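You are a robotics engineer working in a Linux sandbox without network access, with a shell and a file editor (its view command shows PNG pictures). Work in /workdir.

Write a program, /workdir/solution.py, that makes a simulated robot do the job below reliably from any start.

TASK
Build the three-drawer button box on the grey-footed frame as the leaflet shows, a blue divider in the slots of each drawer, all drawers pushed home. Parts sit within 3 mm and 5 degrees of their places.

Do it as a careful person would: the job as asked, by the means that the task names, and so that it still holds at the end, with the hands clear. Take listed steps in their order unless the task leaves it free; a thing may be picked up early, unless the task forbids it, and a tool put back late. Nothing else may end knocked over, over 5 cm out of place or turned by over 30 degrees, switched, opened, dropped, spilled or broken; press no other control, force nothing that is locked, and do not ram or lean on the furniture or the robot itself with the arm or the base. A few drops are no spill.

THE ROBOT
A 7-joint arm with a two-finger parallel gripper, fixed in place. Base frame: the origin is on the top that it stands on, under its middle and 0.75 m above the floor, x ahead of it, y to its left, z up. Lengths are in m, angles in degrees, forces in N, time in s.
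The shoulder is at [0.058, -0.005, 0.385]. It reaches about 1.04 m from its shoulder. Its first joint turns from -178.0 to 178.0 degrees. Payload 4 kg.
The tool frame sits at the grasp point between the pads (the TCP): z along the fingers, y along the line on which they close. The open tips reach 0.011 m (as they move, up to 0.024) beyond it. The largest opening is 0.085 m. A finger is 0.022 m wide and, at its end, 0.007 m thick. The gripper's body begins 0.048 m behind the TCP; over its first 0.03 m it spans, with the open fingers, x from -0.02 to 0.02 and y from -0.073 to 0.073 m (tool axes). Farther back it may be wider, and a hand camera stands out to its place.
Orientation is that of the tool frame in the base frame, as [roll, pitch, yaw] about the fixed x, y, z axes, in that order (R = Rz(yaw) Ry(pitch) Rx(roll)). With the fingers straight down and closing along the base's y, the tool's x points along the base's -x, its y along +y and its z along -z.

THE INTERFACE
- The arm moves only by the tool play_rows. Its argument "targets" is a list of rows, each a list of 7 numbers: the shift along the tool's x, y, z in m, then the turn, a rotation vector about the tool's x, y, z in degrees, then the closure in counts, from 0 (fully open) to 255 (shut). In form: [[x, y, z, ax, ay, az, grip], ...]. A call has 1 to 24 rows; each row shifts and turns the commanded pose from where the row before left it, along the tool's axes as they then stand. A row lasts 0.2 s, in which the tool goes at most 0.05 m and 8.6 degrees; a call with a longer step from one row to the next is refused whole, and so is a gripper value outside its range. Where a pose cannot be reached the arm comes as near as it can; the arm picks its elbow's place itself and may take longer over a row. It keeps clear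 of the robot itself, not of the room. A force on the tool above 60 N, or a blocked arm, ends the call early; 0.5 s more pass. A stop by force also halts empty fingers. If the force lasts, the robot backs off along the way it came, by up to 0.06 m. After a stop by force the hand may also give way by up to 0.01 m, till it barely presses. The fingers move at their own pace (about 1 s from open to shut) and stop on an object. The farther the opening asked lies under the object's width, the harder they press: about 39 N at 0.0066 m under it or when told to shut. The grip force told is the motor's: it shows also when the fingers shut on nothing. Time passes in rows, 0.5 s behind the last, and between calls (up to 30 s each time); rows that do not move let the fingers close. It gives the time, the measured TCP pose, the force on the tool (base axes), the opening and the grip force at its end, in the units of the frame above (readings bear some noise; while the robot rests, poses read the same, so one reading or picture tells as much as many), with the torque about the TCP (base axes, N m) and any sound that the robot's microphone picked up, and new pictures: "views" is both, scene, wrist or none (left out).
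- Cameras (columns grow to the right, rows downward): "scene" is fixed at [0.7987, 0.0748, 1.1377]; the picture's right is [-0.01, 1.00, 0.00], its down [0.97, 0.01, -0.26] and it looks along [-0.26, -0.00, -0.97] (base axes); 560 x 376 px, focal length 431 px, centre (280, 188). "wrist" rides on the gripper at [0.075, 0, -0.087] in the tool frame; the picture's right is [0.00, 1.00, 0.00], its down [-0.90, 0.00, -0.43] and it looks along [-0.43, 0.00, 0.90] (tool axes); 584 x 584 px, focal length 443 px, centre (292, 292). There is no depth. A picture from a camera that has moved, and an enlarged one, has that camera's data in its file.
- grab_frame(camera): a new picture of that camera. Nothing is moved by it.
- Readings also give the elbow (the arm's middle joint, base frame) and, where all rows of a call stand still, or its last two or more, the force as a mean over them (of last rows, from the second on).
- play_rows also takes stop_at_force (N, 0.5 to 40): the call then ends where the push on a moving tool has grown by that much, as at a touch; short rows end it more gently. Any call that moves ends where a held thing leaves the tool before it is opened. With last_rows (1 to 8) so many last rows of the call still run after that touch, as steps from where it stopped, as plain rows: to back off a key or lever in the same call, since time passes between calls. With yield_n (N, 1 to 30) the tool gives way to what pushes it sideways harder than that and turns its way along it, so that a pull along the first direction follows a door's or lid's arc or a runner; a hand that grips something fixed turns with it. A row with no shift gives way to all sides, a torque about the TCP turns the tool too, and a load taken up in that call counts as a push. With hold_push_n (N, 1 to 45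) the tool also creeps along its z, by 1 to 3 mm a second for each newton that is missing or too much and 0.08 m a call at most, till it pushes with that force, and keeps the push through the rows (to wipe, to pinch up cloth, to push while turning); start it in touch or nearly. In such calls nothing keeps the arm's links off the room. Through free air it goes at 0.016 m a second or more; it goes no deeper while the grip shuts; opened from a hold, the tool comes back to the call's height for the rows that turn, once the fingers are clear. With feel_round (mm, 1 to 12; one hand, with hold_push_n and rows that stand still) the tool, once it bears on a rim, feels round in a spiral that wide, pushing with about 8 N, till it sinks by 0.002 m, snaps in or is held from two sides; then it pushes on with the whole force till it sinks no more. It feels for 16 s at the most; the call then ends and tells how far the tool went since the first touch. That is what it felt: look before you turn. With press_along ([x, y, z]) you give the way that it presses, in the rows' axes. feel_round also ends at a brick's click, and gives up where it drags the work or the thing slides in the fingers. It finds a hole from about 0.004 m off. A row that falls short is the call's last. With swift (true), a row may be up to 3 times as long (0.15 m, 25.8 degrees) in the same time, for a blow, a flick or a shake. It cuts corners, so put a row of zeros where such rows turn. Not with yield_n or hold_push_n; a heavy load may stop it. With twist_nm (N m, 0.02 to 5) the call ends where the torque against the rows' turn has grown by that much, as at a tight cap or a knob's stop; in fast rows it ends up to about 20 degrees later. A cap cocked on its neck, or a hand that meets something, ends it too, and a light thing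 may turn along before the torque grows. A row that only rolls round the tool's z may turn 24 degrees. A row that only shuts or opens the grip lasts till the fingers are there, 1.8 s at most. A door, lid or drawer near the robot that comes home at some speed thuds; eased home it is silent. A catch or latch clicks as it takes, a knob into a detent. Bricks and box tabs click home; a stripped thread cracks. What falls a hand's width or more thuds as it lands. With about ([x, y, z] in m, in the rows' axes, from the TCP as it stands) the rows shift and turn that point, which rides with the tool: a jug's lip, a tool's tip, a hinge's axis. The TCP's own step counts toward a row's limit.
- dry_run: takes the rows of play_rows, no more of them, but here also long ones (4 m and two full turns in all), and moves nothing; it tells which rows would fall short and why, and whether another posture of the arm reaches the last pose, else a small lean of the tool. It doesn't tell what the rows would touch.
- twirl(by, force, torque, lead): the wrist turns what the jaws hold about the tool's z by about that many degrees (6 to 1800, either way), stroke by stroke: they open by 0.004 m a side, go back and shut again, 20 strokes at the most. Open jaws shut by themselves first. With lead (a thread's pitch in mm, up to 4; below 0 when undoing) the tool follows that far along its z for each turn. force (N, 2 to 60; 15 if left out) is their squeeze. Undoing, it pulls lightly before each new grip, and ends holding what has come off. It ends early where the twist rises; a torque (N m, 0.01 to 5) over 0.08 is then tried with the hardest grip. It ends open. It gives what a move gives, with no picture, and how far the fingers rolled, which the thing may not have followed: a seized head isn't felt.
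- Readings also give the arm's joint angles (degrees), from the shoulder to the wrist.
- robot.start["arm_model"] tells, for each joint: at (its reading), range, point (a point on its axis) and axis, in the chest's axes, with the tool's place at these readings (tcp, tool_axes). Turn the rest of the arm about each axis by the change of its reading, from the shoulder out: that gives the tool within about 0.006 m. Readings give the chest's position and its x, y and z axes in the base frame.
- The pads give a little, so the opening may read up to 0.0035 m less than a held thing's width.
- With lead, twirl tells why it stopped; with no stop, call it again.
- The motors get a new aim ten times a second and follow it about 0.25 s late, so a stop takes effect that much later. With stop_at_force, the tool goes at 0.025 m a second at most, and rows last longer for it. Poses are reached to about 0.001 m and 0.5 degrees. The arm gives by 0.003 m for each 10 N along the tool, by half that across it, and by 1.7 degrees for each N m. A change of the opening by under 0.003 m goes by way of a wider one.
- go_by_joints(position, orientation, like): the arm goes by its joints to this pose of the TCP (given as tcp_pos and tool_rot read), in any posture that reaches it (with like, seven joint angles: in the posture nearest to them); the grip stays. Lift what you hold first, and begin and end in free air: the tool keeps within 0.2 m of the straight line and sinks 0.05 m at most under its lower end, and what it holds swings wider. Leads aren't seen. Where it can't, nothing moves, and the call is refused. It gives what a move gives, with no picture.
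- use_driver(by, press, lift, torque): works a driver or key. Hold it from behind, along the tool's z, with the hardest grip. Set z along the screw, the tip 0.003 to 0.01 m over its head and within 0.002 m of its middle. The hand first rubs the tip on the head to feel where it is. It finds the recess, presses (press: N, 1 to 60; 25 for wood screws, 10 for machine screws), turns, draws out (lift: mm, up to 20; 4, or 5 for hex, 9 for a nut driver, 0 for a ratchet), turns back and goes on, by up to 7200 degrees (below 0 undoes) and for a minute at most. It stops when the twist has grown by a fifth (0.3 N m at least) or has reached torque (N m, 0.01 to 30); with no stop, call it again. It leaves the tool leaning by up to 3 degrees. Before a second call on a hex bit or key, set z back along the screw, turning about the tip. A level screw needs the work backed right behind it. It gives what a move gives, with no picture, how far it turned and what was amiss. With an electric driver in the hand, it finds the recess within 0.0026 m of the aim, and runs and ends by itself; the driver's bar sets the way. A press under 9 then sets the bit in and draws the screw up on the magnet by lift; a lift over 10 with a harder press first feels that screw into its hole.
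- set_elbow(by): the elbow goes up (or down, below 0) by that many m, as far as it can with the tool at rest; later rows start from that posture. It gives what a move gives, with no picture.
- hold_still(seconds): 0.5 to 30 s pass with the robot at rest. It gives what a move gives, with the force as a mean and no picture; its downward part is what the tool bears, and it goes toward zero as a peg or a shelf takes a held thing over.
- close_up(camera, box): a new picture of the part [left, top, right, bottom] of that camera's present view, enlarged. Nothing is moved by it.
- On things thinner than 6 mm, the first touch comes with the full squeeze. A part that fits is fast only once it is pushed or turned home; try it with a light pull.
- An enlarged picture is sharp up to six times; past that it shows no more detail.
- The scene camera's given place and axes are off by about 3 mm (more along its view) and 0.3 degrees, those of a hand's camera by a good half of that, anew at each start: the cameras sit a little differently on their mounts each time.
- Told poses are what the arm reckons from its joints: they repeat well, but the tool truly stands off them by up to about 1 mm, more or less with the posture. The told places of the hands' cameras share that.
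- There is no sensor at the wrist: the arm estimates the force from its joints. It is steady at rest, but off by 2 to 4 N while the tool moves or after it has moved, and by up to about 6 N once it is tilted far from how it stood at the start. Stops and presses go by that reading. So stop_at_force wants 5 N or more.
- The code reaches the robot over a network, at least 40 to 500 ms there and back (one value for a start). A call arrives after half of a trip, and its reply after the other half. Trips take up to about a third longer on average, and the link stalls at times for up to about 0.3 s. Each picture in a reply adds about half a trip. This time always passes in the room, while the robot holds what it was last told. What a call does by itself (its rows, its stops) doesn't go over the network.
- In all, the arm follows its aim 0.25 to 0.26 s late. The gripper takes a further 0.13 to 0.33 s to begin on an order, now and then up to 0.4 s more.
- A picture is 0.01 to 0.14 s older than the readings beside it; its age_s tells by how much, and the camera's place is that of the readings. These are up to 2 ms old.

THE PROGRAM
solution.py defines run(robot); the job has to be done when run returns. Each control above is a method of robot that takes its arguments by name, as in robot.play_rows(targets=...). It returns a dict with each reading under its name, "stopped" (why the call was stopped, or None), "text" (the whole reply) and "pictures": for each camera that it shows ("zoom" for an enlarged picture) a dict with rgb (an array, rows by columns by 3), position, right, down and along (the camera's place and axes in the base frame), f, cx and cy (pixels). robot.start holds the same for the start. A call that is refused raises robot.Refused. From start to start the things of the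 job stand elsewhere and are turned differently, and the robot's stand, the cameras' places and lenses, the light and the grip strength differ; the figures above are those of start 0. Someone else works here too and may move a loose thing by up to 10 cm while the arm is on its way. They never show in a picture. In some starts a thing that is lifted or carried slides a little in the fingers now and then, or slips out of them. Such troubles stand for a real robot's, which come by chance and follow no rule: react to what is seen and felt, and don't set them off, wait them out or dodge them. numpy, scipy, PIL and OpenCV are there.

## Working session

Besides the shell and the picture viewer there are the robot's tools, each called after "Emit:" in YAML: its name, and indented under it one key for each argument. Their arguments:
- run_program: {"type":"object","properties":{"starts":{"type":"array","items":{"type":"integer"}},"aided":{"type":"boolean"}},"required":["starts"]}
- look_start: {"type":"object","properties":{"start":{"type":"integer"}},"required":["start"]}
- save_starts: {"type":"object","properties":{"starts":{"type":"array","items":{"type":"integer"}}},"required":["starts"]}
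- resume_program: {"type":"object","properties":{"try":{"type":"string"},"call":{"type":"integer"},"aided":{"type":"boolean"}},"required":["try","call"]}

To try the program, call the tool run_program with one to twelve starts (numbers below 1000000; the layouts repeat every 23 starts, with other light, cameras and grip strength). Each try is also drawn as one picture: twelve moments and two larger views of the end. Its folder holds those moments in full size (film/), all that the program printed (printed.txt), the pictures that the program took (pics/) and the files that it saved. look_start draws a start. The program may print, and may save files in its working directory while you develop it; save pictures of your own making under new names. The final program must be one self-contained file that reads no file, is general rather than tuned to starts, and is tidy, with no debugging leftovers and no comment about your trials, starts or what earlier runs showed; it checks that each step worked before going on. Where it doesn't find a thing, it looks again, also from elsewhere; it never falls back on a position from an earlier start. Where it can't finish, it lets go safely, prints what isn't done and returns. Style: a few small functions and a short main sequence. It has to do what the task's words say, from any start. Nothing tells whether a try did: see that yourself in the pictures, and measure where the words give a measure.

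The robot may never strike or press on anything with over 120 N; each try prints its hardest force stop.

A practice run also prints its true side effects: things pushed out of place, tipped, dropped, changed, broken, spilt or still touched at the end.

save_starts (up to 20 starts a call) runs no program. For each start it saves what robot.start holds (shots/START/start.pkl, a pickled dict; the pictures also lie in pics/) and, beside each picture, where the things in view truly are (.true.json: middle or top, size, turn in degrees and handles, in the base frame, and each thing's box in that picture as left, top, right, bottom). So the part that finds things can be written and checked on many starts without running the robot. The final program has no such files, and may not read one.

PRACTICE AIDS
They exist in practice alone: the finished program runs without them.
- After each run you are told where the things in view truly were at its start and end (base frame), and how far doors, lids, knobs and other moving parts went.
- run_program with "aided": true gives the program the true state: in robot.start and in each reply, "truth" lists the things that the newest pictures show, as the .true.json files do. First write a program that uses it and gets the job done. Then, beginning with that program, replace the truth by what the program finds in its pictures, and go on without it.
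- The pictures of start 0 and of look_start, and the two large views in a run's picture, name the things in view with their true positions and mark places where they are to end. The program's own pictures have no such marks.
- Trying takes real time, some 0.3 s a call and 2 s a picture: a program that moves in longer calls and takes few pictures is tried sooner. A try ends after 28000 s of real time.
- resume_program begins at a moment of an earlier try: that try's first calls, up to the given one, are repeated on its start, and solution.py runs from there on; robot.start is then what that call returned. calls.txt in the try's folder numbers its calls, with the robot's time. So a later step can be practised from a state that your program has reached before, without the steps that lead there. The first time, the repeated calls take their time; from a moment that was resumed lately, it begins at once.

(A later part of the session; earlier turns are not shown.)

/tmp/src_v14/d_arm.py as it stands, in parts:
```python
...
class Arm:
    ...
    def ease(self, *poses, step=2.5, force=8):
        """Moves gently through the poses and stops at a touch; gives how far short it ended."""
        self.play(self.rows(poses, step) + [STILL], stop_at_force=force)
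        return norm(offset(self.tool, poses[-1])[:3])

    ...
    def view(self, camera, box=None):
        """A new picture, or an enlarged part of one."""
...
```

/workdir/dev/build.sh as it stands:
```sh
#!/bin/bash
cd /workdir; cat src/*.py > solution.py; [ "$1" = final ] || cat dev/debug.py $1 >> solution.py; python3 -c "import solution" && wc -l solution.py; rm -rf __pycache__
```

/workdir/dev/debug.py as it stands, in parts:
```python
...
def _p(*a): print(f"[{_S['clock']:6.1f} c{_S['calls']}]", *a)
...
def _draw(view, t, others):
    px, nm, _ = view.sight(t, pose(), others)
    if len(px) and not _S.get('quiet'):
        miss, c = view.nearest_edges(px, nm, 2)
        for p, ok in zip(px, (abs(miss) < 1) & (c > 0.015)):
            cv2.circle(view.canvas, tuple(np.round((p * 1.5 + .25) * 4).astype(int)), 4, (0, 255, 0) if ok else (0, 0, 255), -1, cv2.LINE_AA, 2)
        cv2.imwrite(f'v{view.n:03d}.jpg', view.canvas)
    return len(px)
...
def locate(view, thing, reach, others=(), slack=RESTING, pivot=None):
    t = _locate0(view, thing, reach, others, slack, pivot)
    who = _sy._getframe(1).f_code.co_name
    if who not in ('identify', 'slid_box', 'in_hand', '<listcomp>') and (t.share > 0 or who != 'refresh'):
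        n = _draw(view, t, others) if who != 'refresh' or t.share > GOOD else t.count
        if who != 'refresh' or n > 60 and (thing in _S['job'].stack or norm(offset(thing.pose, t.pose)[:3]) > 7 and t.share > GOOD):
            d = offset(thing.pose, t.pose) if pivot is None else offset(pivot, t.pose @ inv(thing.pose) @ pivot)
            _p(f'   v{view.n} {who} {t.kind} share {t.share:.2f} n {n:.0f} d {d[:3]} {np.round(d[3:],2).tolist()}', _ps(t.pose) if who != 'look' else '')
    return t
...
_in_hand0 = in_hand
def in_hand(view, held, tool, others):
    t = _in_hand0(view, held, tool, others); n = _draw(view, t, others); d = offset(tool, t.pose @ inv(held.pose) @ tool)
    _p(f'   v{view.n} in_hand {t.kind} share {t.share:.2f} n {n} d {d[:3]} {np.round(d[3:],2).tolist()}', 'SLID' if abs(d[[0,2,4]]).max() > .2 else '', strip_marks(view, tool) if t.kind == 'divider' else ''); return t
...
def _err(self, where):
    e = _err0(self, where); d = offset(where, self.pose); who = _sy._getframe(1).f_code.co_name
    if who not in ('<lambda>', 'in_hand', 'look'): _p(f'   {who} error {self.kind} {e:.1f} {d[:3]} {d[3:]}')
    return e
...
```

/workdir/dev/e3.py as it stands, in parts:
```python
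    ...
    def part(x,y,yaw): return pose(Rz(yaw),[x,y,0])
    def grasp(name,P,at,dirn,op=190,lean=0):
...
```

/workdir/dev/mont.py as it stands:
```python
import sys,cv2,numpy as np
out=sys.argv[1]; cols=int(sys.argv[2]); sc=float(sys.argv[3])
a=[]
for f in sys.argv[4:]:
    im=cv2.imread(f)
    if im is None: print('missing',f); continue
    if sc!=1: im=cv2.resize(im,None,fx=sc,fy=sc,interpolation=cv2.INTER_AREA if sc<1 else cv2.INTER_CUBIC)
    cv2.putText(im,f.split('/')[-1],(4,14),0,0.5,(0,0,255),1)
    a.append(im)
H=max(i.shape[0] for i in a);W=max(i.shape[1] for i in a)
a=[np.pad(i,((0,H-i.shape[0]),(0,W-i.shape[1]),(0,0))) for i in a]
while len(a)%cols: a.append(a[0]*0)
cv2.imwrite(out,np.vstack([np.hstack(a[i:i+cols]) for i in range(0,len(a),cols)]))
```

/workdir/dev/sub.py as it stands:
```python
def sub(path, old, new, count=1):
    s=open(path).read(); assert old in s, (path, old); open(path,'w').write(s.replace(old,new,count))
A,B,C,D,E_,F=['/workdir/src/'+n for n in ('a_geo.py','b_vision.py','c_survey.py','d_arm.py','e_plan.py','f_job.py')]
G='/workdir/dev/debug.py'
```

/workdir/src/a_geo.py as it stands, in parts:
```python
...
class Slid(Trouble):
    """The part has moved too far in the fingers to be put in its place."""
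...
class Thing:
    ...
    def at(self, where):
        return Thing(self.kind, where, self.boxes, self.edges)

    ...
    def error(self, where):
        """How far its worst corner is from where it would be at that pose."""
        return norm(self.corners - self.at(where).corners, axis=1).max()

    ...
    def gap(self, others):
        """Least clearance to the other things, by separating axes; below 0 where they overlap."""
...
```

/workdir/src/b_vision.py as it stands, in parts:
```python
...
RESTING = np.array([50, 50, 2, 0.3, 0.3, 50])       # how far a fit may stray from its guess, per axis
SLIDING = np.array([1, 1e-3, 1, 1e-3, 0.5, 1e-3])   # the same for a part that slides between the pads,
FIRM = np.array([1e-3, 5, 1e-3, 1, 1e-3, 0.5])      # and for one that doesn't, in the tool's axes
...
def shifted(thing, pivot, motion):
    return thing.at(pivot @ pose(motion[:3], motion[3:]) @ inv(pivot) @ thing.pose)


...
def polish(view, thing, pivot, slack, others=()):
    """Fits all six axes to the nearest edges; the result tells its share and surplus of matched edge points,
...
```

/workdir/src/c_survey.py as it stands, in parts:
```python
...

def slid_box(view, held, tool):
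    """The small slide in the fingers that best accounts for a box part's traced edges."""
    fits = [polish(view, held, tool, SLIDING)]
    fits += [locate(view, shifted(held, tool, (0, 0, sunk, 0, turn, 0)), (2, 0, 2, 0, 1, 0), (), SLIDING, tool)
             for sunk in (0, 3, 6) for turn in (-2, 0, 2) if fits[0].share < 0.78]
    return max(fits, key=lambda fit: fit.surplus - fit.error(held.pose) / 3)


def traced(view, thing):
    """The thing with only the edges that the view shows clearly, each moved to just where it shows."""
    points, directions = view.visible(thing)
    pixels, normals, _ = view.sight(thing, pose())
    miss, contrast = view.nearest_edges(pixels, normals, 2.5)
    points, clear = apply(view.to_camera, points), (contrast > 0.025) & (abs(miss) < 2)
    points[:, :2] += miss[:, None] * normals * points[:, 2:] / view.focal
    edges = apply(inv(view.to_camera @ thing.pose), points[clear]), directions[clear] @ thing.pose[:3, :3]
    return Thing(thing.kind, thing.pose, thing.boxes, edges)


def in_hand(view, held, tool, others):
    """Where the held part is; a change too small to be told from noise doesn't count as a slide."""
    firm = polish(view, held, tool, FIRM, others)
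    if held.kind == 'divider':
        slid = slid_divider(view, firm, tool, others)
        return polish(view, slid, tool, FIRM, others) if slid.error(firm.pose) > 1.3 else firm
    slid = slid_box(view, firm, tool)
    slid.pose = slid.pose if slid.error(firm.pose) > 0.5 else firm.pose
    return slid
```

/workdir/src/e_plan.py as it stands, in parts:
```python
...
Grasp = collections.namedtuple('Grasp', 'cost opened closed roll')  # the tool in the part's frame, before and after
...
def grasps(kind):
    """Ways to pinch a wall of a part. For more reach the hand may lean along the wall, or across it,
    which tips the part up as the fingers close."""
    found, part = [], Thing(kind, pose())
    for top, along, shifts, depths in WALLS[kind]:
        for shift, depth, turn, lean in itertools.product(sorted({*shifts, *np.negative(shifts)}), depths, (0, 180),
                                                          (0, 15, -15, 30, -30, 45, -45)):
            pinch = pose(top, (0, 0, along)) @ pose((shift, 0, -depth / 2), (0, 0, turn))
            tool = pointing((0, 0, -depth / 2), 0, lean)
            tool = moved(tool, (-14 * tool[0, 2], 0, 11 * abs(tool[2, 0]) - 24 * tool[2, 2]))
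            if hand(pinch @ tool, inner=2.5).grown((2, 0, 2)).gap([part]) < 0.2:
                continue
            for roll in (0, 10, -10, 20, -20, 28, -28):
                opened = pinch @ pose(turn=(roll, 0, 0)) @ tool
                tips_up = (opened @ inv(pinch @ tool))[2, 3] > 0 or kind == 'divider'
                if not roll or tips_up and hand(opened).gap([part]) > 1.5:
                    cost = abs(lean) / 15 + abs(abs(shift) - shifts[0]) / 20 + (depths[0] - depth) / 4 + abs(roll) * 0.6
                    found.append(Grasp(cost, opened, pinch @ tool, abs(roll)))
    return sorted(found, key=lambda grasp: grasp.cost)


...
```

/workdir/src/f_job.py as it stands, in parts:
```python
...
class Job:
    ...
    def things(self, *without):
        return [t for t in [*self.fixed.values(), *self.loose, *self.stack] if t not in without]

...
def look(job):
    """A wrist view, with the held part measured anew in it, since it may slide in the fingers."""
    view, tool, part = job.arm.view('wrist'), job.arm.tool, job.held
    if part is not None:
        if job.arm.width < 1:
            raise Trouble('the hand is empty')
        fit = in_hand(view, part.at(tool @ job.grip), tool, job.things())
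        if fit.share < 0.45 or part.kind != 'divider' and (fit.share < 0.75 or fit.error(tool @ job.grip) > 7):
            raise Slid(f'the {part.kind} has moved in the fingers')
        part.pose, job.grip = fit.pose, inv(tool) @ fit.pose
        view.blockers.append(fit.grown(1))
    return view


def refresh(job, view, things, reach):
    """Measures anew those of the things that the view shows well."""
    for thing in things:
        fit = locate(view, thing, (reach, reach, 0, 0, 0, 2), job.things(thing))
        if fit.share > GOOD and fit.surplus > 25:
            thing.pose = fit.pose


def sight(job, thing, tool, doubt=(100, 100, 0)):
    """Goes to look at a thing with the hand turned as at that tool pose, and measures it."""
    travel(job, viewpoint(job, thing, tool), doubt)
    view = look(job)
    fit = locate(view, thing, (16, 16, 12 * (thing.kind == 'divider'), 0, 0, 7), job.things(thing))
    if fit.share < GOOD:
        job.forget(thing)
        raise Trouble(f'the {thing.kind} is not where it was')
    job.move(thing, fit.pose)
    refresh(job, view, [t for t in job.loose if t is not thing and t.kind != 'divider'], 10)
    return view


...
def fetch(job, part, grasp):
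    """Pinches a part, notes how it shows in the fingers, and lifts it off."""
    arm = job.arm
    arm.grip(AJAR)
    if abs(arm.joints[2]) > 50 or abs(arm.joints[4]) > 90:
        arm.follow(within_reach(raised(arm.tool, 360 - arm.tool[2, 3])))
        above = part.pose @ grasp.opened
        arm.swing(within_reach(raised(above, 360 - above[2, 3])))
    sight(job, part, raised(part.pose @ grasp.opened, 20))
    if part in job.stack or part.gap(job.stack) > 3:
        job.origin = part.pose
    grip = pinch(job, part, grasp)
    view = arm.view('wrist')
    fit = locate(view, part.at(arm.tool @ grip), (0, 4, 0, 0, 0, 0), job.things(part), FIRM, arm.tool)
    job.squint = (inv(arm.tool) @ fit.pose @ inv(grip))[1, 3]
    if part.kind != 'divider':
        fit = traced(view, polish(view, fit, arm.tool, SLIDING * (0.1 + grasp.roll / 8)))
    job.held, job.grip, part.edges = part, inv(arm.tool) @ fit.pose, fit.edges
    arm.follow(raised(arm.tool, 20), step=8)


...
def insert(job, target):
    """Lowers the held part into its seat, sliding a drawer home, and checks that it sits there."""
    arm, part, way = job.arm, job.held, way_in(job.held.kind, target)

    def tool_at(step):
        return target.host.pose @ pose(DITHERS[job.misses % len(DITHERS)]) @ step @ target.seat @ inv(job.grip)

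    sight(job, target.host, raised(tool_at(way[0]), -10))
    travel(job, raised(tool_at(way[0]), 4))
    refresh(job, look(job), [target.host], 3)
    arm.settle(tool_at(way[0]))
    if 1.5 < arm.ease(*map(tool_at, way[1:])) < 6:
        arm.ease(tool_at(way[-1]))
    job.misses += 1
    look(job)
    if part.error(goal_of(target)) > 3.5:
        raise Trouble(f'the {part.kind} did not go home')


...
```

```bash
cd /workdir && python3 - <<'E'
exec(open('dev/sub.py').read())
s=open(C).read()
i=s.index('def slid_box'); j=s.index('def traced')
s=s[:i]+'''def slid_box(view, held, tool, others):
    """The small slide in the fingers that accounts for a box part's traced edges, if enough of them show."""
    fit = polish(view, held, tool, SLIDING, others)
    if fit.count < 35:
        return held
    if fit.share < 0.65:
        fit = max((locate(view, shifted(held, tool, (0, 0, sunk, 0, turn, 0)), (2, 0, 2, 0, 1, 0), others, SLIDING, tool)
                   for sunk in (0, 3, 6) for turn in (-2, 0, 2)), key=lambda t: t.surplus - t.error(held.pose) / 3)
        if fit.share < 0.78 or fit.error(held.pose) > 7:
            raise Slid(f'the {held.kind} has moved in the fingers')
    return fit


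'''+s[j:]
i=s.index('def in_hand')
s=s[:i]+'''def in_hand(view, held, tool, others):
    """Where the held part is; a change too small to be told from noise doesn't count as a slide."""
    firm = polish(view, held, tool, FIRM, others)
    slide, noise = (slid_divider, 1.3) if held.kind == 'divider' else (slid_box, 0.6)
    slid = slide(view, firm, tool, others)
    return polish(view, slid, tool, FIRM, others) if slid.error(firm.pose) > noise else firm
'''
open(C,'w').write(s)
sub(F,'''        if fit.share < 0.45 or part.kind != 'divider' and (fit.share < 0.75 or fit.error(tool @ job.grip) > 7):
            raise Slid(f'the {part.kind} has moved in the fingers')
''','''        if fit.count and fit.share < 0.4:
            raise Slid(f'the {part.kind} cannot be made out in the fingers')
''')
sub(F,'''def refresh(job, view, things, reach):''','''def refresh(job, view, things, reach, slack=RESTING):''')
sub(F,"(reach, reach, 0, 0, 0, 2), job.things(thing))","(reach, reach, 0, 0, 0, 2), job.things(thing), slack)")
sub(F,"refresh(job, look(job), [target.host], 3)","refresh(job, look(job), [target.host], 3, KNOWN)")
sub(F,'''    fit = locate(view, thing, (16, 16, 12 * (thing.kind == 'divider'), 0, 0, 7), job.things(thing))
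''','''    perched = thing.kind == 'divider' and thing.gap(job.stack) > 5      # it may stand on the rack, or on the table
    fit = locate(view, thing, (16, 16, 12 * perched, 0, 0, 7), job.things(thing))
''')
sub(F,'''    fit = locate(view, part.at(arm.tool @ grip), (0, 4, 0, 0, 0, 0), job.things(part), FIRM, arm.tool)
    job.squint = (inv(arm.tool) @ fit.pose @ inv(grip))[1, 3]
    if part.kind != 'divider':
        fit = traced(view, polish(view, fit, arm.tool, SLIDING * (0.1 + grasp.roll / 8)))
''','''    fit = locate(view, part.at(arm.tool @ grip), (0, 4, 0, 0, 0, 0), job.things(part), FIRM, arm.tool)
    job.squint = (inv(arm.tool) @ fit.pose @ inv(grip))[1, 3]
    if part.kind != 'divider':
        slack = FIRM + SLIDING * (0.5 + grasp.roll / 8)
        fit = traced(view, locate(view, fit, (1.5, 0, grasp.roll / 8, 0, 0, 0), (), slack, arm.tool))
''')
sub(F,'''    if 1.5 < arm.ease(*map(tool_at, way[1:])) < 6:
        arm.ease(tool_at(way[-1]))
''','''    arm.ease(*map(tool_at, way[1:]))
''')
sub(B,'''SLIDING = ''','''KNOWN = np.array([2, 2, 0.3, 0.1, 0.1, 0.5])        # the same for a thing that has just been measured,
SLIDING = ''')
sub(B,"# the same for a part that slides between the pads,","# for a part that slides between the pads,")
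sub(E_,'''                    found.append(Grasp(cost,''','''                    cost += 1.5 * (shift * np.cos(np.radians(turn)) > 20)       # the camera would look past its end
                    found.append(Grasp(cost,''')
sub(G,"if who not in ('<lambda>', 'in_hand', 'look')","if who not in ('<lambda>', 'in_hand', 'look', 'slid_box')")
sub(G,"('identify', 'slid_box', 'in_hand', '<listcomp>')","('identify', 'slid_box', 'in_hand', '<listcomp>', '<genexpr>')")
sub(G,'''    t = _in_hand0(view, held, tool, others); n =''','''    try: t = _in_hand0(view, held, tool, others)
    except Slid:
        _draw(view, held, others); _p(f'   v{view.n} in_hand {held.kind} TOO FAR'); raise
    n =''')
E
dev/build.sh
```

```text
1189 solution.py
```

Emit:
run_program:
  starts: [2,4]

```text
start 2: the program ran to its end; ended at 721 s after 322 calls; force stops 0; side effects: none; picture: runs/016_start2/film.png
truly, at the start (base frame, m): grey-footed drawer frame middle [0.519, -0.045, 0.033], turned -134.0 degrees; white drawer frame middle [0.302, 0.006, 0.029], turned -41.0 degrees; white drawer frame middle [0.378, -0.176, 0.029], turned -67.0 degrees; white top tray middle [0.216, -0.307, 0.013], turned -157.0 degrees; frosted drawer middle [0.467, 0.221, 0.022], turned 143.0 degrees; blue divider middle [0.571, 0.285, 0.025], turned 45.0 degrees; frosted drawer middle [0.636, 0.06, 0.022], turned 49.0 degrees; blue divider middle [0.599, 0.313, 0.025], turned 45.0 degrees; frosted drawer middle [0.751, 0.202, 0.022], turned 61.0 degrees; blue divider middle [0.627, 0.342, 0.025], turned 45.0 degrees; leaflet middle [0.27, 0.344, 0.133], turned 60.0 degrees
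truly, at the end (base frame, m): grey-footed drawer frame middle [0.541, -0.056, 0.033], turned -142.0 degrees; white drawer frame middle [0.56, -0.079, 0.139], turned -144.0 degrees; white drawer frame middle [0.539, -0.054, 0.087], turned -142.0 degrees; white top tray middle [0.216, -0.307, 0.013], turned -157.0 degrees; frosted drawer middle [0.533, -0.046, 0.034], turned -142.0 degrees; blue divider middle [0.539, -0.053, 0.034], turned 38.0 degrees; frosted drawer middle [0.532, -0.046, 0.084], turned -142.0 degrees; blue divider middle [0.537, -0.053, 0.084], turned -142.0 degrees; frosted drawer middle [0.546, -0.06, 0.136], turned -143.0 degrees; blue divider middle [0.627, 0.342, 0.025], turned 45.0 degrees
53.8 c294]    v84 in_hand drawer share 0.95 n 111 d [-0.  -0.1  0. ] [-0.26, 0.0, 0.01]  
[ 653.8 c294]    insert error drawer 6.2 [-1.9 -1.6  4.1] [-1.1  0.1 -0.3]
Step 7: the drawer did not go home
[ 656.4 c295] set_down [743.  205.4  -0. ] yaw 61.01 tilt -0.14,0.03
[ 668.7 c298]    ease 45 left [ 0.1  0.3 -1.5] [ 0.2 -0.1  0.2] F [-1.6, 0.8, 1.8]
[ 668.7 c298] let_go joints [ 14.   70.8 -12.5  53.8  14.5  56.5  34.8] ideal [19.3 70.4  0.  53.   0.  56.4 41.8]
[ 670.0 c299] fetch drawer [743.  205.4] at [-24.   56.5  44. ] lean 0 roll 0 joints [ 14.1  70.9 -12.5  53.7  14.4  56.7  34.9]
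[ 675.0 c302]    v85 sight drawer share 0.77 n 391 d [-0.5  0.4 -0.1] [0.01, 0.04, 0.22] [742.4 205.1  -0.1] yaw 61.23 tilt -0.18,0.04
[ 679.9 c304]    ease 36 left [-0.2  0.5  0.7] [ 0.  -0.1  0.3] F [-1.1, -0.9, 0.3]
[ 682.2 c306]    v86 fetch drawer share 0.83 n 119 d [-0.   0.3 -0. ] [-0.01, -0.0, -0.13] [742.7 205.4  -0.3] yaw 61.63 tilt -0.18,-0.01
[ 682.2 c306]    v86 fetch drawer share 0.92 n 118 d [ 0.6  0.1 -0.3] [0.02, -0.04, -0.07] [742.9 205.9  -0. ] yaw 61.70 tilt -0.21,0.01
[ 683.9 c307] insert drawer pull 30 misses 9 squint 0.3 w 2.8 joints [ 13.9  69.1 -12.6  53.6  13.9  58.6  35.8]
[ 694.1 c310]    v87 in_hand drawer share 0.98 n 114 d [-0. -0.  0.] [0.19, 0.0, -0.02]  
[ 694.1 c310]    v87 sight frame share 0.69 n 302 d [-2.2 18.5  1.3] [0.59, -0.41, -0.39] [548.5 -62.2 109.3] yaw -141.51 tilt 0.18,0.67
[ 698.0 c312]    v88 in_hand drawer share 0.94 n 114 d [0.  0.1 0. ] [0.08, 0.0, 0.04]  
[ 698.0 c312]    v88 refresh frame share 0.89 n 156 d [ 1.  -0.3 -0.1] [0.05, -0.02, 0.11] [547.6 -62.5 109.2] yaw -141.40 tilt 0.20,0.72
[ 712.7 c317]    ease 64 left [-0.5  0.4 -1.9] [ 0.  -0.5  0.1] F [-3.1, -1.3, 3.1]
[ 713.5 c318]    v89 in_hand drawer share 0.96 n 82 d [-0.  -0.1 -0. ] [-0.37, 0.0, 0.07]  
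[ 713.5 c318]    insert error drawer 2.6 [0.3 0.6 1.4] [-0.4 -0.5  0.1]
[ 713.5 c318] let_go joints [   7.9   50.1   30.7   83.4  -27.8   54.4 -111.3] ideal [  -8.5   47.6    0.    82.2    0.    50.4 -132.9]
[ 718.9 c321]    v90 sight drawer share 0.82 n 396 d [-1.   5.9 -0.4] [-0.36, -0.55, -1.73] [551.6 -66.3 114.3] yaw -143.01 tilt 1.24,-0.01
[ 718.9 c321]    v90 refresh frame share 0.53 n 207 d [-2.4  3.6 -1.1] [-0.05, -0.21, -1.34] [551.7 -63.9 108.2] yaw -142.74 tilt 0.39,0.68
[ 718.9 c321]    check error drawer 9.4 [-0.8  6.5  1. ] [-0.8 -1.  -1.6]
Step 7: the drawer is not in its place
Not done: drawer, divider, tray
[ 720.8 c322] END real 834 done 6

start 4: the program ran to its end; ended at 160 s after 87 calls; force stops 0; side effects: none; picture: runs/016_start4/film.png
truly, at the start (base frame, m): grey-footed drawer frame middle [0.392, 0.12, 0.033], turned -108.0 degrees; white drawer frame middle [0.268, -0.062, 0.029], turned 17.0 degrees; white drawer frame middle [0.437, -0.124, 0.029], turned 44.0 degrees; white top tray middle [0.146, -0.268, 0.013], turned -76.0 degrees; frosted drawer middle [0.493, 0.265, 0.022], turned 50.0 degrees; blue divider middle [0.606, 0.32, 0.025], turned 45.0 degrees; frosted drawer middle [0.653, 0.133, 0.022], turned 52.0 degrees; blue divider middle [0.634, 0.349, 0.025], turned 45.0 degrees; frosted drawer middle [0.789, 0.265, 0.022], turned 100.0 degrees; blue divider middle [0.663, 0.377, 0.025], turned 45.0 degrees
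truly, at the end (base frame, m): grey-footed drawer frame middle [0.392, 0.12, 0.033], turned -108.0 degrees; white drawer frame middle [0.268, -0.062, 0.029], turned 17.0 degrees; white drawer frame middle [0.437, -0.124, 0.029], turned 44.0 degrees; white top tray middle [0.146, -0.268, 0.013], turned -76.0 degrees; frosted drawer middle [0.493, 0.265, 0.022], turned 50.0 degrees; blue divider middle [0.606, 0.32, 0.025], turned 45.0 degrees; frosted drawer middle [0.653, 0.133, 0.022], turned 52.0 degrees; blue divider middle [0.634, 0.349, 0.025], turned 45.0 degrees; frosted drawer middle [0.789, 0.265, 0.022], turned 100.0 degrees; blue divider middle [0.663, 0.377, 0.025], turned 45.0 degrees; leaflet middle [0.293, 0.393, 0.133], turned 48.0 degrees
71. ] at [-24.   56.5  44. ] lean 0 roll 0 joints [ 7.  44.5 -8.8 66.   6.8 69.8 36.1]
[  89.3 c46]    v22 sight drawer share 0.61 n 459 d [ 1.2  1.2 -0.3] [0.05, -0.5, -0.04] [485.9 272.7  -0.3] yaw 49.71 tilt 0.50,0.05
Step 1: the drawer is not where it was
[  91.3 c48] survey {'drawer': 1}
[  94.6 c51]    v24 identify drawer share 0.89 n 493 [486.4 271.1   3.9] yaw 49.61 tilt -0.04,-0.01
[  94.6 c51] fetch drawer [486.4 271.1] at [-24.   56.5  44. ] lean 0 roll 0 joints [27.2 31.1 -7.6 91.2  4.5 58.  13.7]
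[ 103.2 c54]    v25 sight drawer share 0.55 n 458 d [0.1 0.9 0.6] [0.1, 0.34, 0.49] [485.8 271.7   0.6] yaw 50.10 tilt -0.34,0.10
Step 1: the drawer is not where it was
[ 105.2 c56] survey {'drawer': 1}
[ 108.5 c59]    v27 identify drawer share 0.90 n 493 [486.5 271.2   4.1] yaw 49.63 tilt -0.05,0.01
[ 108.5 c59] fetch drawer [486.5 271.2] at [-24.   56.5  44. ] lean 0 roll 0 joints [26.9 31.2 -8.1 91.4  4.9 57.9 13.3]
[ 117.0 c62]    v28 sight drawer share 0.55 n 459 d [0.4 0.9 1. ] [0.23, -0.34, 0.13] [486.  272.1   1. ] yaw 49.77 tilt 0.34,0.23
Step 1: the drawer is not where it was
[ 119.0 c64] survey {'drawer': 1}
[ 122.4 c67]    v30 identify drawer share 0.88 n 493 [486.3 271.3   3.8] yaw 49.66 tilt -0.15,0.00
[ 122.4 c67] fetch drawer [486.3 271.3] at [-24.   56.5  44. ] lean 0 roll 0 joints [26.6 31.2 -8.5 91.4  5.1 57.8 12.7]
[ 130.8 c70]    v31 sight drawer share 0.61 n 459 d [ 0.2  1.1 -0.2] [0.06, -0.29, 0.07] [485.6 272.2  -0.2] yaw 49.73 tilt 0.29,0.06
Step 1: the drawer is not where it was
[ 132.8 c72] survey {'drawer': 1}
[ 136.2 c75]    v33 identify drawer share 0.88 n 493 [486.3 271.1   3.6] yaw 49.66 tilt -0.17,-0.00
[ 136.2 c75] fetch drawer [486.3 271.1] at [-24.   56.5  44. ] lean 0 roll 0 joints [27.2 31.  -7.6 91.5  4.6 57.9 13.5]
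[ 144.6 c78]    v34 sight drawer share 0.60 n 460 d [ 0.6  1.4 -0.4] [0.09, -0.32, 0.0] [485.6 272.4  -0.4] yaw 49.66 tilt 0.32,0.09
Step 1: the drawer is not where it was
[ 146.6 c80] survey {'drawer': 1}
[ 149.9 c83]    v36 identify drawer share 0.92 n 493 [486.4 271.4   3.9] yaw 49.65 tilt 0.02,0.02
[ 149.9 c83] fetch drawer [486.4 271.4] at [-24.   56.5  44. ] lean 0 roll 0 joints [26.9 31.2 -8.2 91.3  4.9 58.  13.2]
[ 158.1 c86]    v37 sight drawer share 0.59 n 458 d [ 0.4  1.2 -0.4] [0.05, -0.2, 0.01] [485.8 272.4  -0.4] yaw 49.66 tilt 0.20,0.05
Step 1: the drawer is not where it was
Not done: drawer, divider, frame, drawer, divider, frame, drawer, divider, tray
[ 159.8 c87] END real 187 done 0
```

```bash
cd /workdir; cut -c1-190 runs/016_start2/printed.txt | sed -n '17,175p'
```

```text
[  10.0 c11] fetch drawer [461.  209.9] at [ 37.  -56.5  44. ] lean 0 roll 0 joints [-15.8 -10.6   1.  113.1  -0.1  52.7   1.1]
[  34.2 c14]    v10 sight drawer share 0.92 n 371 d [ 2.8 -3.2  0. ] [-0.11, -0.48, 0.19] [460.7 214.1   0. ] yaw 143.19 tilt 0.48,-0.11
[  39.0 c16]    ease 35 left [-0.4  0.1 -0. ] [0.3 0.2 0. ] F [-2.0, 0.1, 0.4]
[  41.6 c18]    v11 fetch drawer share 0.69 n 143 d [0.  0.4 0. ] [-0.43, 0.0, -0.46] [460.7 213.4   1.1] yaw 143.66 tilt 0.49,0.62
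[  41.6 c18]    v11 fetch drawer share 0.87 n 139 d [0.4 0.  0.7] [0.55, -0.12, 0.07] [461.2 213.5  -0.2] yaw 143.58 tilt 0.60,0.08
[  43.3 c19] insert drawer pull 30 misses 0 squint 0.4 w 2.8 joints [ 26.9  53.1 -11.7  96.3  16.2  32.7 -84.6]
[  49.1 c21]    v12 in_hand drawer share 0.81 n 118 d [-0.  0.  0.] [0.01, -0.0, 0.01]  
[  49.1 c21]    v12 sight base share 0.95 n 162 d [-1.9 -2.8 -0.2] [-0.14, -0.13, 0.16] [516.8 -44.1   7.8] yaw -133.50 tilt 0.13,-0.14
[  53.0 c23]    v13 in_hand drawer share 0.85 n 118 d [-0.  0. -0.] [0.0, -0.0, 0.01]  
[  67.2 c28]    ease 60 left [ 0.3  0.8 -1.2] [-0.1 -0.   0.2] F [-1.2, 0.3, 2.1]
[  68.0 c29]    v14 in_hand drawer share 0.87 n 118 d [-0. -0. -0.] [0.01, -0.0, -0.09]  
[  68.0 c29]    insert error drawer 1.4 [0.7 0.9 0.1] [-0.   0.   0.2]
[  68.0 c29] let_go joints [-22.7  51.3 -25.7 116.7  54.2  24.8   0.6] ideal [ -3.9  47.5   0.  117.2   0.   15.5  50.1]
[  73.2 c32]    v15 sight drawer share 0.77 n 308 d [0.5 0.4 0.3] [0.07, 0.01, -0.18] [516.2 -45.2  12.1] yaw -133.53 tilt 0.09,-0.07
[  73.2 c32]    v15 refresh base share 0.95 n 300 d [0.8 1.2 0.2] [-0.0, -0.11, 0.04] [517.2 -45.6   8. ] yaw -133.46 tilt 0.24,-0.14
[  73.2 c32]    check error drawer 0.7 [0.4 0.  0.2] [ 0.1  0.2 -0.1]
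[  73.2 c32] fetch divider [570.4 281.2] at [ 0.  0. 41.] lean 0 roll 0 joints [-27.9  49.9 -37.3 102.8  43.2  42.9  13.3]
[  80.8 c35]    v16 sight divider share 0.89 n 175 d [-2.2 -3.7 -0.6] [-0.1, -0.08, 0.36] [569.4 285.4   5.4] yaw -134.71 tilt 0.08,-0.10
[  85.9 c37]    ease 36 left [-0.6  0.4 -0.3] [0.  0.  0.1] F [-1.8, 0.5, 0.0]
[  88.2 c39]    v17 fetch divider share 0.85 n 139 d [0.  0.5 0. ] [0.6, 0.0, -0.2] [569.6 285.7   5.3] yaw -134.40 tilt -0.50,-0.10
[  89.9 c40] insert divider pull 0 misses 0 squint 0.5 w 2.8 joints [ 21.8  60.7 -14.   75.   16.8  46.4 -85.2]
[  95.3 c42]    v18 in_hand divider share 0.97 n 118 d [-0.  -0.1  0. ] [-0.4, -0.0, -0.09]  [165.5 546.5 194. ]
[  95.3 c42]    v18 sight drawer share 0.89 n 279 d [-1.1 -1.8 -0.2] [-0.04, 0.05, 0.01] [515.7 -43.2  12. ] yaw -133.52 tilt 0.04,-0.11
[  98.8 c44]    v19 in_hand divider share 0.96 n 118 d [-0. -0.  0.] [-0.11, -0.0, 0.0]  [165.5 546.5 194. ]
[  98.8 c44]    v19 refresh drawer share 0.88 n 205 d [ 0.   0.2 -0.3] [-0.04, 0.0, 0.01] [515.8 -43.4  11.7] yaw -133.51 tilt 0.04,-0.15
[ 109.4 c49]    ease 47 left [ 0.5 -0.4 -0.4] [ 0.3 -0.1 -0.2] F [-0.3, 1.3, 2.7]
[ 110.3 c50]    v20 in_hand divider share 0.94 n 82 d [-0.  0. -0.] [0.23, -0.0, -0.09]  [196.5 546.5   nan]
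[ 110.3 c50]    insert error divider 0.6 [ 0.1  0.1 -0.6] [ 0.1 -0.  -0.1]
[ 110.3 c50] let_go joints [-13.5  52.1 -12.2 103.4  22.   27.3 -58. ] ideal [ -4.7  51.1   0.  103.5   0.   25.7 -39.3]
[ 115.9 c53]    v21 sight divider share 0.96 n 118 d [-1.1 -0.9 -1.1] [-0.01, -0.05, -0.15] [515.9 -42.1  13. ] yaw -133.77 tilt 0.13,-0.10
[ 115.9 c53]    v21 refresh drawer share 0.78 n 193 d [-0.2 -0.4  0.7] [-0.1, 0.33, -0.1] [515.6 -42.9  12.4] yaw -133.61 tilt -0.29,-0.26
[ 115.9 c53]    check error divider 2.9 [-0.8 -0.4 -2.4] [ 0.2 -0.4 -0.2]
Step 2: the divider is not in its place
[ 118.3 c55] fetch divider [515.9 -42.1] at [ 0.  0. 41.] lean 0 roll 0 joints [-29.8  36.7 -18.9 112.8  20.8  34.1 -47. ]
[ 130.6 c58]    v22 sight divider share 0.96 n 122 d [ 0.4 -0.  -0.6] [-0.03, -0.03, 0.02] [515.6 -42.3  12.4] yaw -133.76 tilt 0.16,-0.13
[ 135.6 c60]    ease 35 left [-0.3 -0.2 -0.6] [ 0.1 -0.1  0.2] F [-1.0, -0.3, 0.3]
[ 138.0 c62]    v23 fetch divider share 0.96 n 83 d [0.  0.4 0. ] [0.17, -0.0, -0.3] [515.8 -42.1  12.4] yaw -133.30 tilt 0.13,-0.14
[ 139.6 c63] insert divider pull 0 misses 1 squint 0.4 w 2.8 joints [-14.7  49.9 -14.3 103.7  23.2  29.5 -58.8]
[ 143.4 c65]    v24 in_hand divider share 0.97 n 118 d [ 1.2 -0.  -3.3] [-0.11, 0.55, -0.01] SLID [160.5 548.5 191. ]
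[ 143.4 c65]    v24 sight drawer share 0.90 n 260 d [-0.7  0.7 -0.2] [-0.02, -0.13, 0.09] [516.6 -42.9  12.1] yaw -133.52 tilt -0.16,-0.28
[ 146.9 c67]    v25 in_hand divider share 0.97 n 118 d [-0. -0. -0.] [0.02, -0.0, 0.02]  [160.5 548.5 191. ]
[ 146.9 c67]    v25 refresh drawer share 0.79 n 234 d [-0.2 -0.5 -0.1] [0.01, -0.01, 0.0] [516.3 -42.4  12. ] yaw -133.52 tilt -0.15,-0.27
[ 157.6 c72]    ease 47 left [ 0.2  0.6 -1.9] [-0.  -0.1 -0.1] F [-1.6, -0.3, 3.1]
[ 158.5 c73]    v26 in_hand divider share 0.91 n 83 d [-0.  0.  0.] [0.4, -0.0, -0.06]  [190.5 548.5   nan]
[ 158.5 c73]    insert error divider 1.6 [0.2 1.1 0.9] [ 0.1  0.4 -0. ]
[ 158.5 c73] let_go joints [-14.   52.2 -12.4 103.5  21.   26.8 -56.6] ideal [ -5.   51.3   0.  103.6   0.   25.6 -38.9]
[ 164.3 c76]    v27 sight divider share 1.00 n 119 d [-0.8 -1.1 -1.8] [0.01, -0.05, -0.01] [516.7 -42.   14.2] yaw -133.57 tilt -0.52,-0.17
[ 164.3 c76]    v27 refresh drawer share 0.85 n 200 d [ 0.  -0.2 -0.3] [-0.15, 0.21, 0.01] [516.2 -42.3  11.7] yaw -133.51 tilt -0.36,-0.42
[ 164.3 c76]    check error divider 1.1 [-0.6  0.2 -0.6] [ 0.3  0.2 -0.1]
[ 164.3 c76] fetch frame [ 376.9 -175.5] at [58.  0. 40.] lean 0 roll 0 joints [-29.6  36.8 -17.7 112.9  18.2  33.5 -43.9]
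[ 170.7 c79]    v28 sight frame share 0.97 n 331 d [ 1.2 -0.9  0.5] [-0.01, -0.12, 0.11] [ 376.6 -176.9   -0.1] yaw -66.84 tilt -0.44,-0.24
[ 176.0 c81]    ease 48 left [0.1 0.4 0.9] [0.2 0.1 0.1] F [-0.5, 0.3, 0.0]
[ 178.3 c83]    v29 fetch frame share 0.88 n 110 d [ 0.   0.4 -0. ] [-0.19, 0.0, -0.11] [ 376.4 -177.5   -0.4] yaw -66.59 tilt 0.09,-0.24
[ 178.3 c83]    v29 fetch frame share 1.00 n 111 d [ 0.3 -0.1  0.2] [0.29, -0.04, -0.02] [ 376.5 -177.2   -0.3] yaw -66.57 tilt -0.19,-0.28
[ 180.0 c84] insert frame pull 0 misses 0 squint 0.4 w 3.9 joints [-51.8  51.8 -25.8 113.   49.4  27.1  12.3]
[ 185.1 c86]    v30 in_hand frame share 1.00 n 111 d [-0. -0.  0.] [-0.06, 0.0, -0.13]  
[ 185.1 c86]    v30 sight base share 0.97 n 297 d [ 0.7 -0.8  0. ] [-0.13, 0.03, -0.12] [516.5 -43.5   7.6] yaw -133.48 tilt 0.29,-0.33
[ 188.8 c88]    v31 in_hand frame share 0.95 n 111 d [-0.  0. -0.] [-0.09, 0.0, -0.01]  
[ 188.8 c88]    v31 refresh base share 0.82 n 148 d [-0.2  0.6 -0. ] [-0.02, 0.03, 0.03] [517.1 -43.8   7.6] yaw -133.45 tilt 0.26,-0.35
[ 195.0 c92]    ease 14 left [ 0.9 -0.1 -0.9] [-0.   0.  -0.1] F [-2.9, 0.5, 2.1]
[ 195.8 c93]    v32 in_hand frame share 0.90 n 100 d [-0.   0.1 -0. ] [0.31, 0.0, -0.05]  
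[ 195.8 c93]    insert error frame 1.1 [ 0.5 -0.6  0.2] [-0.1  0.3 -0. ]
[ 195.8 c93] let_go joints [-21.4  44.9 -14.1 109.9  21.2  28.1 -51.4] ideal [-10.9  43.8   0.  110.1   0.   26.6 -32.9]
[ 201.3 c96]    v33 sight frame share 0.87 n 337 d [-0.  -0.2  0.2] [0.2, -0.22, -0.08] [516.6 -43.6  58. ] yaw -133.55 tilt 0.15,-0.28
[ 201.3 c96]    check error frame 1.2 [ 0.4 -0.8  0.4] [ 0.1  0.1 -0.1]
[ 201.3 c96] fetch drawer [627.2  67.8] at [ 37.  -56.5  44. ] lean 0 roll 0 joints [-19.8  36.5 -20.  100.9  16.3  45.9 -51.9]
[ 208.9 c99]    v34 sight drawer share 0.87 n 373 d [ 1.2 -2.2 -0.4] [-0.53, 0.1, -0.12] [629.6  67.4   0. ] yaw 49.56 tilt 0.30,-0.01
[ 213.9 c101]    ease 35 left [-0.9 -0.4 -0.5] [ 0.   0.1 -0.1] F [0.5, 2.0, 1.8]
[ 216.2 c103]    v35 fetch drawer share 0.87 n 138 d [0.  0.3 0. ] [-0.24, -0.0, -0.4] [629.7  66.7   0.1] yaw 49.91 tilt 0.21,0.23
[ 216.2 c103]    v35 fetch drawer share 0.87 n 138 d [ 0.2 -0.   0.2] [0.0, -0.22, -0.01] [629.7  66.7  -0.2] yaw 49.92 tilt 0.43,0.23
[ 217.9 c104] insert drawer pull 30 misses 0 squint 0.3 w 2.8 joints [   7.6   65.5    5.9   60.4   -6.9   54.  -131.6]
[ 226.9 c107]    v36 in_hand drawer share 0.80 n 121 d [0.  0.1 0. ] [0.21, 0.0, 0.03]  
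[ 226.9 c107]    v36 sight frame share 0.92 n 121 d [ 1.2  1.7 -0.6] [0.01, 0.12, -0.03] [517.  -45.7  57.4] yaw -133.59 tilt 0.04,-0.27
[ 230.8 c109]    v37 in_hand drawer share 0.86 n 121 d [0. 0. 0.] [0.02, 0.0, 0.0]  
[ 245.0 c114]    ease 60 left [ 0.8 -0.1 -1. ] [ 0.1 -0.2 -0.1] F [-2.7, 2.4, 3.4]
[ 245.8 c115]    v38 in_hand drawer share 0.81 n 121 d [ 0.  -0.1 -0. ] [-0.26, 0.0, -0.41]  
[ 245.8 c115]    insert error drawer 1.0 [-0.1  0.2  0.4] [0.3 0.2 0.3]
[ 245.8 c115] let_go joints [-26.3  44.8 -30.  116.8  44.1  29.9   9.9] ideal [ -4.5  40.2   0.  117.3   0.   22.4  50.4]
[ 251.5 c118]    v39 sight drawer share 0.76 n 314 d [0.3 0.2 0.5] [-0.1, -0.14, -0.21] [516.4 -45.5  62.3] yaw -133.52 tilt -0.03,-0.04
[ 251.5 c118]    v39 refresh frame share 0.85 n 232 d [-0.   0.3  0.6] [0.02, -0.33, 0.04] [517.3 -46.   58. ] yaw -133.54 tilt 0.37,-0.25
[ 251.5 c118]    check error drawer 1.0 [0.3 0.1 0.3] [0.2 0.4 0. ]
[ 251.5 c118] fetch divider [598.8 309.5] at [ 0.  0. 41.] lean 0 roll 0 joints [-28.9  43.8 -37.5 101.5  34.8  46.8  20.4]
[ 258.5 c121]    v40 sight divider share 0.99 n 157 d [ 2.5  0.9 -0.8] [-0.05, -0.02, 0.21] [600.  311.9   5.2] yaw 45.16 tilt 0.02,-0.05
[ 263.9 c123]    ease 36 left [ 0.2 -1.2  0.5] [ 0.2  0.  -0.1] F [-0.5, 0.3, 0.7]
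[ 266.2 c125]    v41 fetch divider share 0.82 n 123 d [ 0.   0.4 -0. ] [-0.25, -0.0, -0.13] [600.8 312.6   5.4] yaw 45.23 tilt 0.45,-0.05
[ 267.9 c126] insert divider pull 0 misses 0 squint 0.4 w 2.8 joints [ 10.4  73.3 -48.7  63.9  53.5  63.6  75.9]
[ 277.1 c129]    v42 in_hand divider share 0.91 n 120 d [ 1.2  0.1 -1.1] [0.63, 0.2, -0.2] SLID [163.5 547.5 194. ]
[ 277.1 c129]    v42 sight drawer share 0.82 n 261 d [-0.9 -1.5 -0.6] [-0.13, 0.03, 0.04] [515.9 -43.8  61.6] yaw -133.48 tilt -0.06,-0.16
[ 280.4 c131]    v43 in_hand divider share 0.97 n 119 d [-0. -0.  0.] [-0.27, -0.0, 0.03]  [163.5 547.5 195. ]
[ 280.4 c131]    v43 refresh drawer share 0.90 n 207 d [0.1 0.3 0.3] [-0.01, -0.0, 0.0] [516.  -44.1  61.9] yaw -133.48 tilt -0.06,-0.18
[ 291.0 c136]    ease 47 left [ 0.   0.6 -1.7] [ 0.  -0.3  0.4] F [-2.3, 0.0, 3.7]
[ 291.9 c137]    v44 in_hand divider share 0.94 n 84 d [0. 0. 0.] [0.39, 0.0, -0.03]  [194.5 547.5 203. ]
[ 291.9 c137]    insert error divider 1.7 [0.2 1.3 0.7] [0.3 0.3 0.4]
[ 291.9 c137] let_go joints [-13.   45.7 -11.  103.6  14.8  32.3 -50.7] ideal [ -4.9  45.    0.  103.6   0.   31.6 -38.5]
[ 297.3 c140]    v45 sight divider share 0.81 n 139 d [-0.5 -0.  -0.8] [0.01, 0.03, 0.02] [517.2 -44.8  64.8] yaw -133.04 tilt -0.43,0.16
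[ 297.3 c140]    v45 refresh drawer share 0.79 n 210 d [ 0.2  0.3 -0.3] [-0.18, -0.01, 0.05] [516.1 -44.5  61.6] yaw -133.43 tilt -0.05,-0.36
[ 297.3 c140]    check error divider 1.4 [-0.5  0.9  0.2] [0.5 0.4 0.4]
[ 297.3 c140] fetch frame [300.6   6. ] at [ 0.  58.5 40. ] lean 0 roll 0 joints [ -4.6  42.1 -12.6  85.5  10.2  53.8 -54.3]
[ 303.3 c143]    v46 sight frame share 0.89 n 310 d [ 0.   0.4 -0.2] [0.35, -0.18, -0.07] [300.9   6.3  -0.1] yaw -40.62 tilt -0.14,-0.01
[ 308.5 c145]    ease 47 left [0.3 0.3 0. ] [ 0.1 -0.2 -0.2] F [-1.4, -1.3, -0.3]
[ 310.7 c147]    v47 fetch frame share 0.68 n 113 d [0.  0.6 0. ] [0.08, 0.0, -0.5] [301.1   5.3   0.1] yaw -40.40 tilt -0.14,-0.02
[ 310.7 c147]    v47 fetch frame share 0.96 n 113 d [ 0.3 -0.1  0.3] [-0.16, -0.01, 0.19] [301.2   5.3  -0. ] yaw -40.59 tilt -0.16,-0.18
[ 312.4 c148] insert frame pull 0 misses 0 squint 0.6 w 2.8 joints [ 10.7  44.6   0.8 137.6  12.7  -2.4 -63.5]
[ 318.5 c150]    v48 in_hand frame share 0.97 n 112 d [ 0.  0. -0.] [0.16, -0.0, -0.01]  
[ 318.5 c150]    v48 sight frame share 0.82 n 188 d [-1.8  1.1  0.6] [-0.01, 0.32, 0.11] [518.8 -43.7  57.9] yaw -133.39 tilt 0.01,-0.39
[ 322.0 c152]    v49 in_hand frame share 0.97 n 112 d [ 0.  0. -0.] [-0.03, 0.0, -0.01]  
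[ 322.0 c152]    v49 refresh frame share 0.85 n 72 d [ 0.5 -0.1  0.1] [0.0, -0.04, -0.16] [518.4 -44.   58. ] yaw -133.55 tilt 0.05,-0.38
[ 328.1 c156]    ease 14 left [ 0.2 -0.  -1. ] [-0.3 -0.  -0.1] F [-2.8, 1.1, 4.0]
[ 329.0 c157]    v50 in_hand frame share 0.94 n 112 d [ 0. -0. -0.] [-0.23, -0.0, -0.14]  
[ 329.0 c157]    insert error frame 0.4 [ 0.2 -0.1 -0.1] [ 0.1 -0.   0.1]
[ 329.0 c157] let_go joints [  -1.6   44.6   13.    92.5  -12.8   44.5 -113.7] ideal [  -8.8   44.5    0.    91.9    0.    43.8 -125. ]
[ 334.3 c160]    v51 sight frame share 0.92 n 230 d [-0.7  0.2  0.2] [0.21, 0.29, -0.08] [519.5 -43.6 108.1] yaw -133.42 tilt -0.25,-0.06
[ 334.3 c160]    check error frame 0.9 [-0.5  0.1  0.1] [ 0.3  0.3 -0. ]
[ 334.3 c160] fetch drawer [745.  205.2] at [-24.   56.5  44. ] lean 0 roll 0 joints [  -1.1   31.9   14.   103.5   -9.9   46.  -113.9]
[ 344.9 c164]    v52 sight drawer share 0.85 n 458 d [-1.2  2.2 -0.1] [0.21, 0.01, -0.04] [742.4 205.3  -0.1] yaw 60.64 tilt -0.14,-0.03
[ 349.6 c166]    ease 35 left [-0.5 -0.1 -0.4] [-0.  -0.3 -0. ] F [0.0, 0.5, 0.8]
[ 351.9 c168]    v53 fetch drawer share 0.93 n 117 d [ 0.   0.4 -0. ] [-0.03, 0.0, -0.28] [742.7 205.4   0. ] yaw 60.88 tilt -0.14,-0.04
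[ 351.9 c168]    v53 fetch drawer share 0.96 n 118 d [ 0.3 -0.  -0.3] [0.13, -0.08, 0.08] [742.7 205.6   0.2] yaw 60.80 tilt -0.21,0.10
[ 353.6 c169] insert drawer pull 30 misses 0 squint 0.4 w 2.8 joints [  8.6  71.2 -27.5  53.4  29.8  61.1  27.1]
[ 363.3 c172]    v54 in_hand drawer share 0.94 n 113 d [-0. -0.  0.] [0.28, 0.0, -0.07]  
[ 363.3 c172]    v54 sight frame share 0.88 n 341 d [-0.3  0.3 -0.2] [0.23, -0.05, -0.03] [519.9 -43.6 107.8] yaw -133.45 tilt -0.20,0.17
[ 367.2 c174]    v55 in_hand drawer share 0.93 n 113 d [0.  0.1 0. ] [0.08, 0.0, 0.08]  
[ 367.2 c174]    v55 refresh frame share 0.92 n 171 d [0.6 0.1 0.1] [-0.09, -0.01, 0.0] [519.6 -44.1 107.9] yaw -133.45 tilt -0.19,0.08
[ 381.7 c179]    STOP stopped in row 22: the force on the tool changed by as much  [-3.4, 2.0, 0.5] [0.5729, -0.0622, 0.1588] [-0.6, 45.1, 12.0, 88.5, -12.6, 49.7, -116.0]
[ 381.7 c179]    ease 64 left [ 4.2 -3.6 -3.6] [1.8 0.  0. ] F [-3.4, 2.0, 0.5]
[ 382.6 c180]    v56 in_hand drawer share 0.98 n 113 d [-0.  -0.2 -0. ] [-0.68, -0.0, -0.06]  
[ 382.6 c180]    insert error drawer 10.9 [ 0.3 -6.4  5.3] [-2.6  0.   0.1]
Step 7: the drawer did not go home
[ 385.4 c181] insert drawer pull 30 misses 1 squint 0.4 w 2.8 joints [   0.8   38.2   14.2   84.2  -10.9   60.6 -117.5]
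[ 389.2 c183]    v57 in_hand drawer share 0.93 n 113 d [-0.   0.1  0. ] [0.42, -0.0, -0.02]  
[ 389.2 c183]    v57 sight frame share 0.90 n 339 d [-1.2  1.9 -0.1] [0.01, 0.03, -1.13] [521.8 -44.5 107.8] yaw -134.58 tilt -0.22,0.08
[ 393.1 c185]    v58 in_hand drawer share 0.93 n 113 d [0.  0.1 0. ] [0.23, 0.0, 0.08]  
[ 393.1 c185]    v58 refresh frame share 0.92 n 170 d [0.7 0.1 0.1] [-0.06, 0.01, 0.04] [521.4 -45.1 107.8] yaw -134.55 tilt -0.23,0.02
[ 407.6 c190]    STOP stopped in row 21: the force on the tool changed by as much  [-2.7, 1.7, 1.2] [0.574, -0.0639, 0.1587] [0.3, 45.2, 13.6, 88.6, -13.8, 49.6, -115.9]
[ 407.6 c190]    ease 65 left [ 4.5 -4.  -3.6] [ 1.5 -0.   0. ] F [-2.7, 1.7, 1.2]
[ 408.5 c191]    v59 in_hand drawer share 0.95 n 113 d [-0.  -0.2  0. ] [-0.38, -0.0, 0.0]  
[ 408.5 c191]    insert error drawer 9.5 [ 0.3 -6.5  4.5] [-1.9 -0.   0. ]
Step 7: the drawer did not go home
[ 411.3 c192] insert drawer pull 30 misses 2 squint 0.4 w 2.8 joints [   1.6   38.3   15.8   84.1  -12.    60.7 -117.5]
[ 415.1 c194]    v60 in_hand drawer share 0.92 n 113 d [-0.   0.1  0. ] [0.11, -0.0, -0.07]  
[ 415.1 c194]    v60 sight frame share 0.94 n 347 d [-1.8  1.  -0. ] [0.12, -0.01, -0.65] [523.4 -44.5 107.8] yaw -135.20 tilt -0.22,0.14
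[ 418.9 c196]    v61 in_hand drawer share 0.93 n 113 d [0.  0.1 0. ] [0.23, 0.0, 0.07]  
[ 418.9 c196]    v61 refresh frame share 0.92 n 154 d [ 1.   0.1 -0. ] [-0.09, 0.01, -0.05] [522.7 -45.3 107.8] yaw -135.25 tilt -0.23,0.06
[ 433.4 c201]    STOP stopped in row 22: the force on the tool changed by as much  [-4.4, 2.3, 0.8] [0.5757, -0.0652, 0.1591] [1.1, 45.3, 15.0, 88.5, -14.9, 49.6, -116.1]
[ 433.4 c201]    ease 64 left [ 3.2 -4.2 -4. ] [ 1.3 -0.  -0.3] F [-4.4, 2.3, 0.8]
[ 434.3 c202]    v62 in_hand drawer share 0.96 n 113 d [-0.  -0.1  0. ] [-0.25, -0.0, 0.05]  
[ 434.3 c202]    insert error drawer 8.8 [-0.2 -5.6  4.5] [-1.5 -0.  -0.3]
Step 7: the drawer did not go home
[ 436.9 c203] set_down [742.4 205.3  -0.1] yaw 60.64 tilt -0.14,-0.03
[ 449.2 c206]    ease 46 left [ 0.2 -0.3 -1.9] [-0.2 -0.  -0. ] F [-2.2, -1.3, 3.5]
[ 449.2 c206] let_go joints [ 10.3  72.1 -22.5  53.5  25.2  58.2  29.1] ideal [19.2 70.3  0.  53.1  0.  56.5 41.3]
[ 450.5 c207] fetch drawer [742.4 205.3] at [-24.   56.5  44. ] lean 0 roll 0 joints [ 10.6  72.3 -22.3  53.1  25.2  58.7  29. ]
[ 455.5 c210]    v63 sight drawer share 0.79 n 458 d [ 0.4  0.2 -0.1] [-0.02, 0.07, 0.1] [742.5 205.7  -0.2] yaw 60.74 tilt -0.20,-0.05
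[ 460.4 c212]    ease 35 left [0.3 0.  0. ] [-0.3  0.4  0.3] F [-1.0, -0.9, 0.3]
[ 462.7 c214]    v64 fetch drawer share 0.93 n 121 d [ 0.   0.3 -0. ] [-0.45, 0.0, -0.27] [742.5 206.4   0.3] yaw 61.27 tilt -0.10,-0.25
[ 462.7 c214]    v64 fetch drawer share 0.84 n 170 d [ 0.4  0.  -0.4] [-0.48, 0.43, -0.02] [743.3 206.9   1.4] yaw 61.29 tilt 0.32,-0.73
[ 464.4 c215] insert drawer pull 30 misses 3 squint 0.3 w 2.8 joints [ 10.3  71.1 -23.6  51.9  25.6  61.8  29.7]
[ 474.5 c218]    v65 in_hand drawer share 0.89 n 153 d [-0. -0.  0.] [0.59, -0.0, 0.12]  
[ 474.5 c218]    v65 sight frame share 0.87 n 347 d [-1.9  1.8 -0.1] [0.1, -0.02, -1.1] [525.3 -45.2 107.7] yaw -136.35 tilt -0.22,0.15
```

```bash
cd /workdir && R=runs/016_start4; python3 dev/mont.py /tmp/m105.png 2 1 $R/v022.jpg $R/v025.jpg && echo ok
```

```text
ok
```

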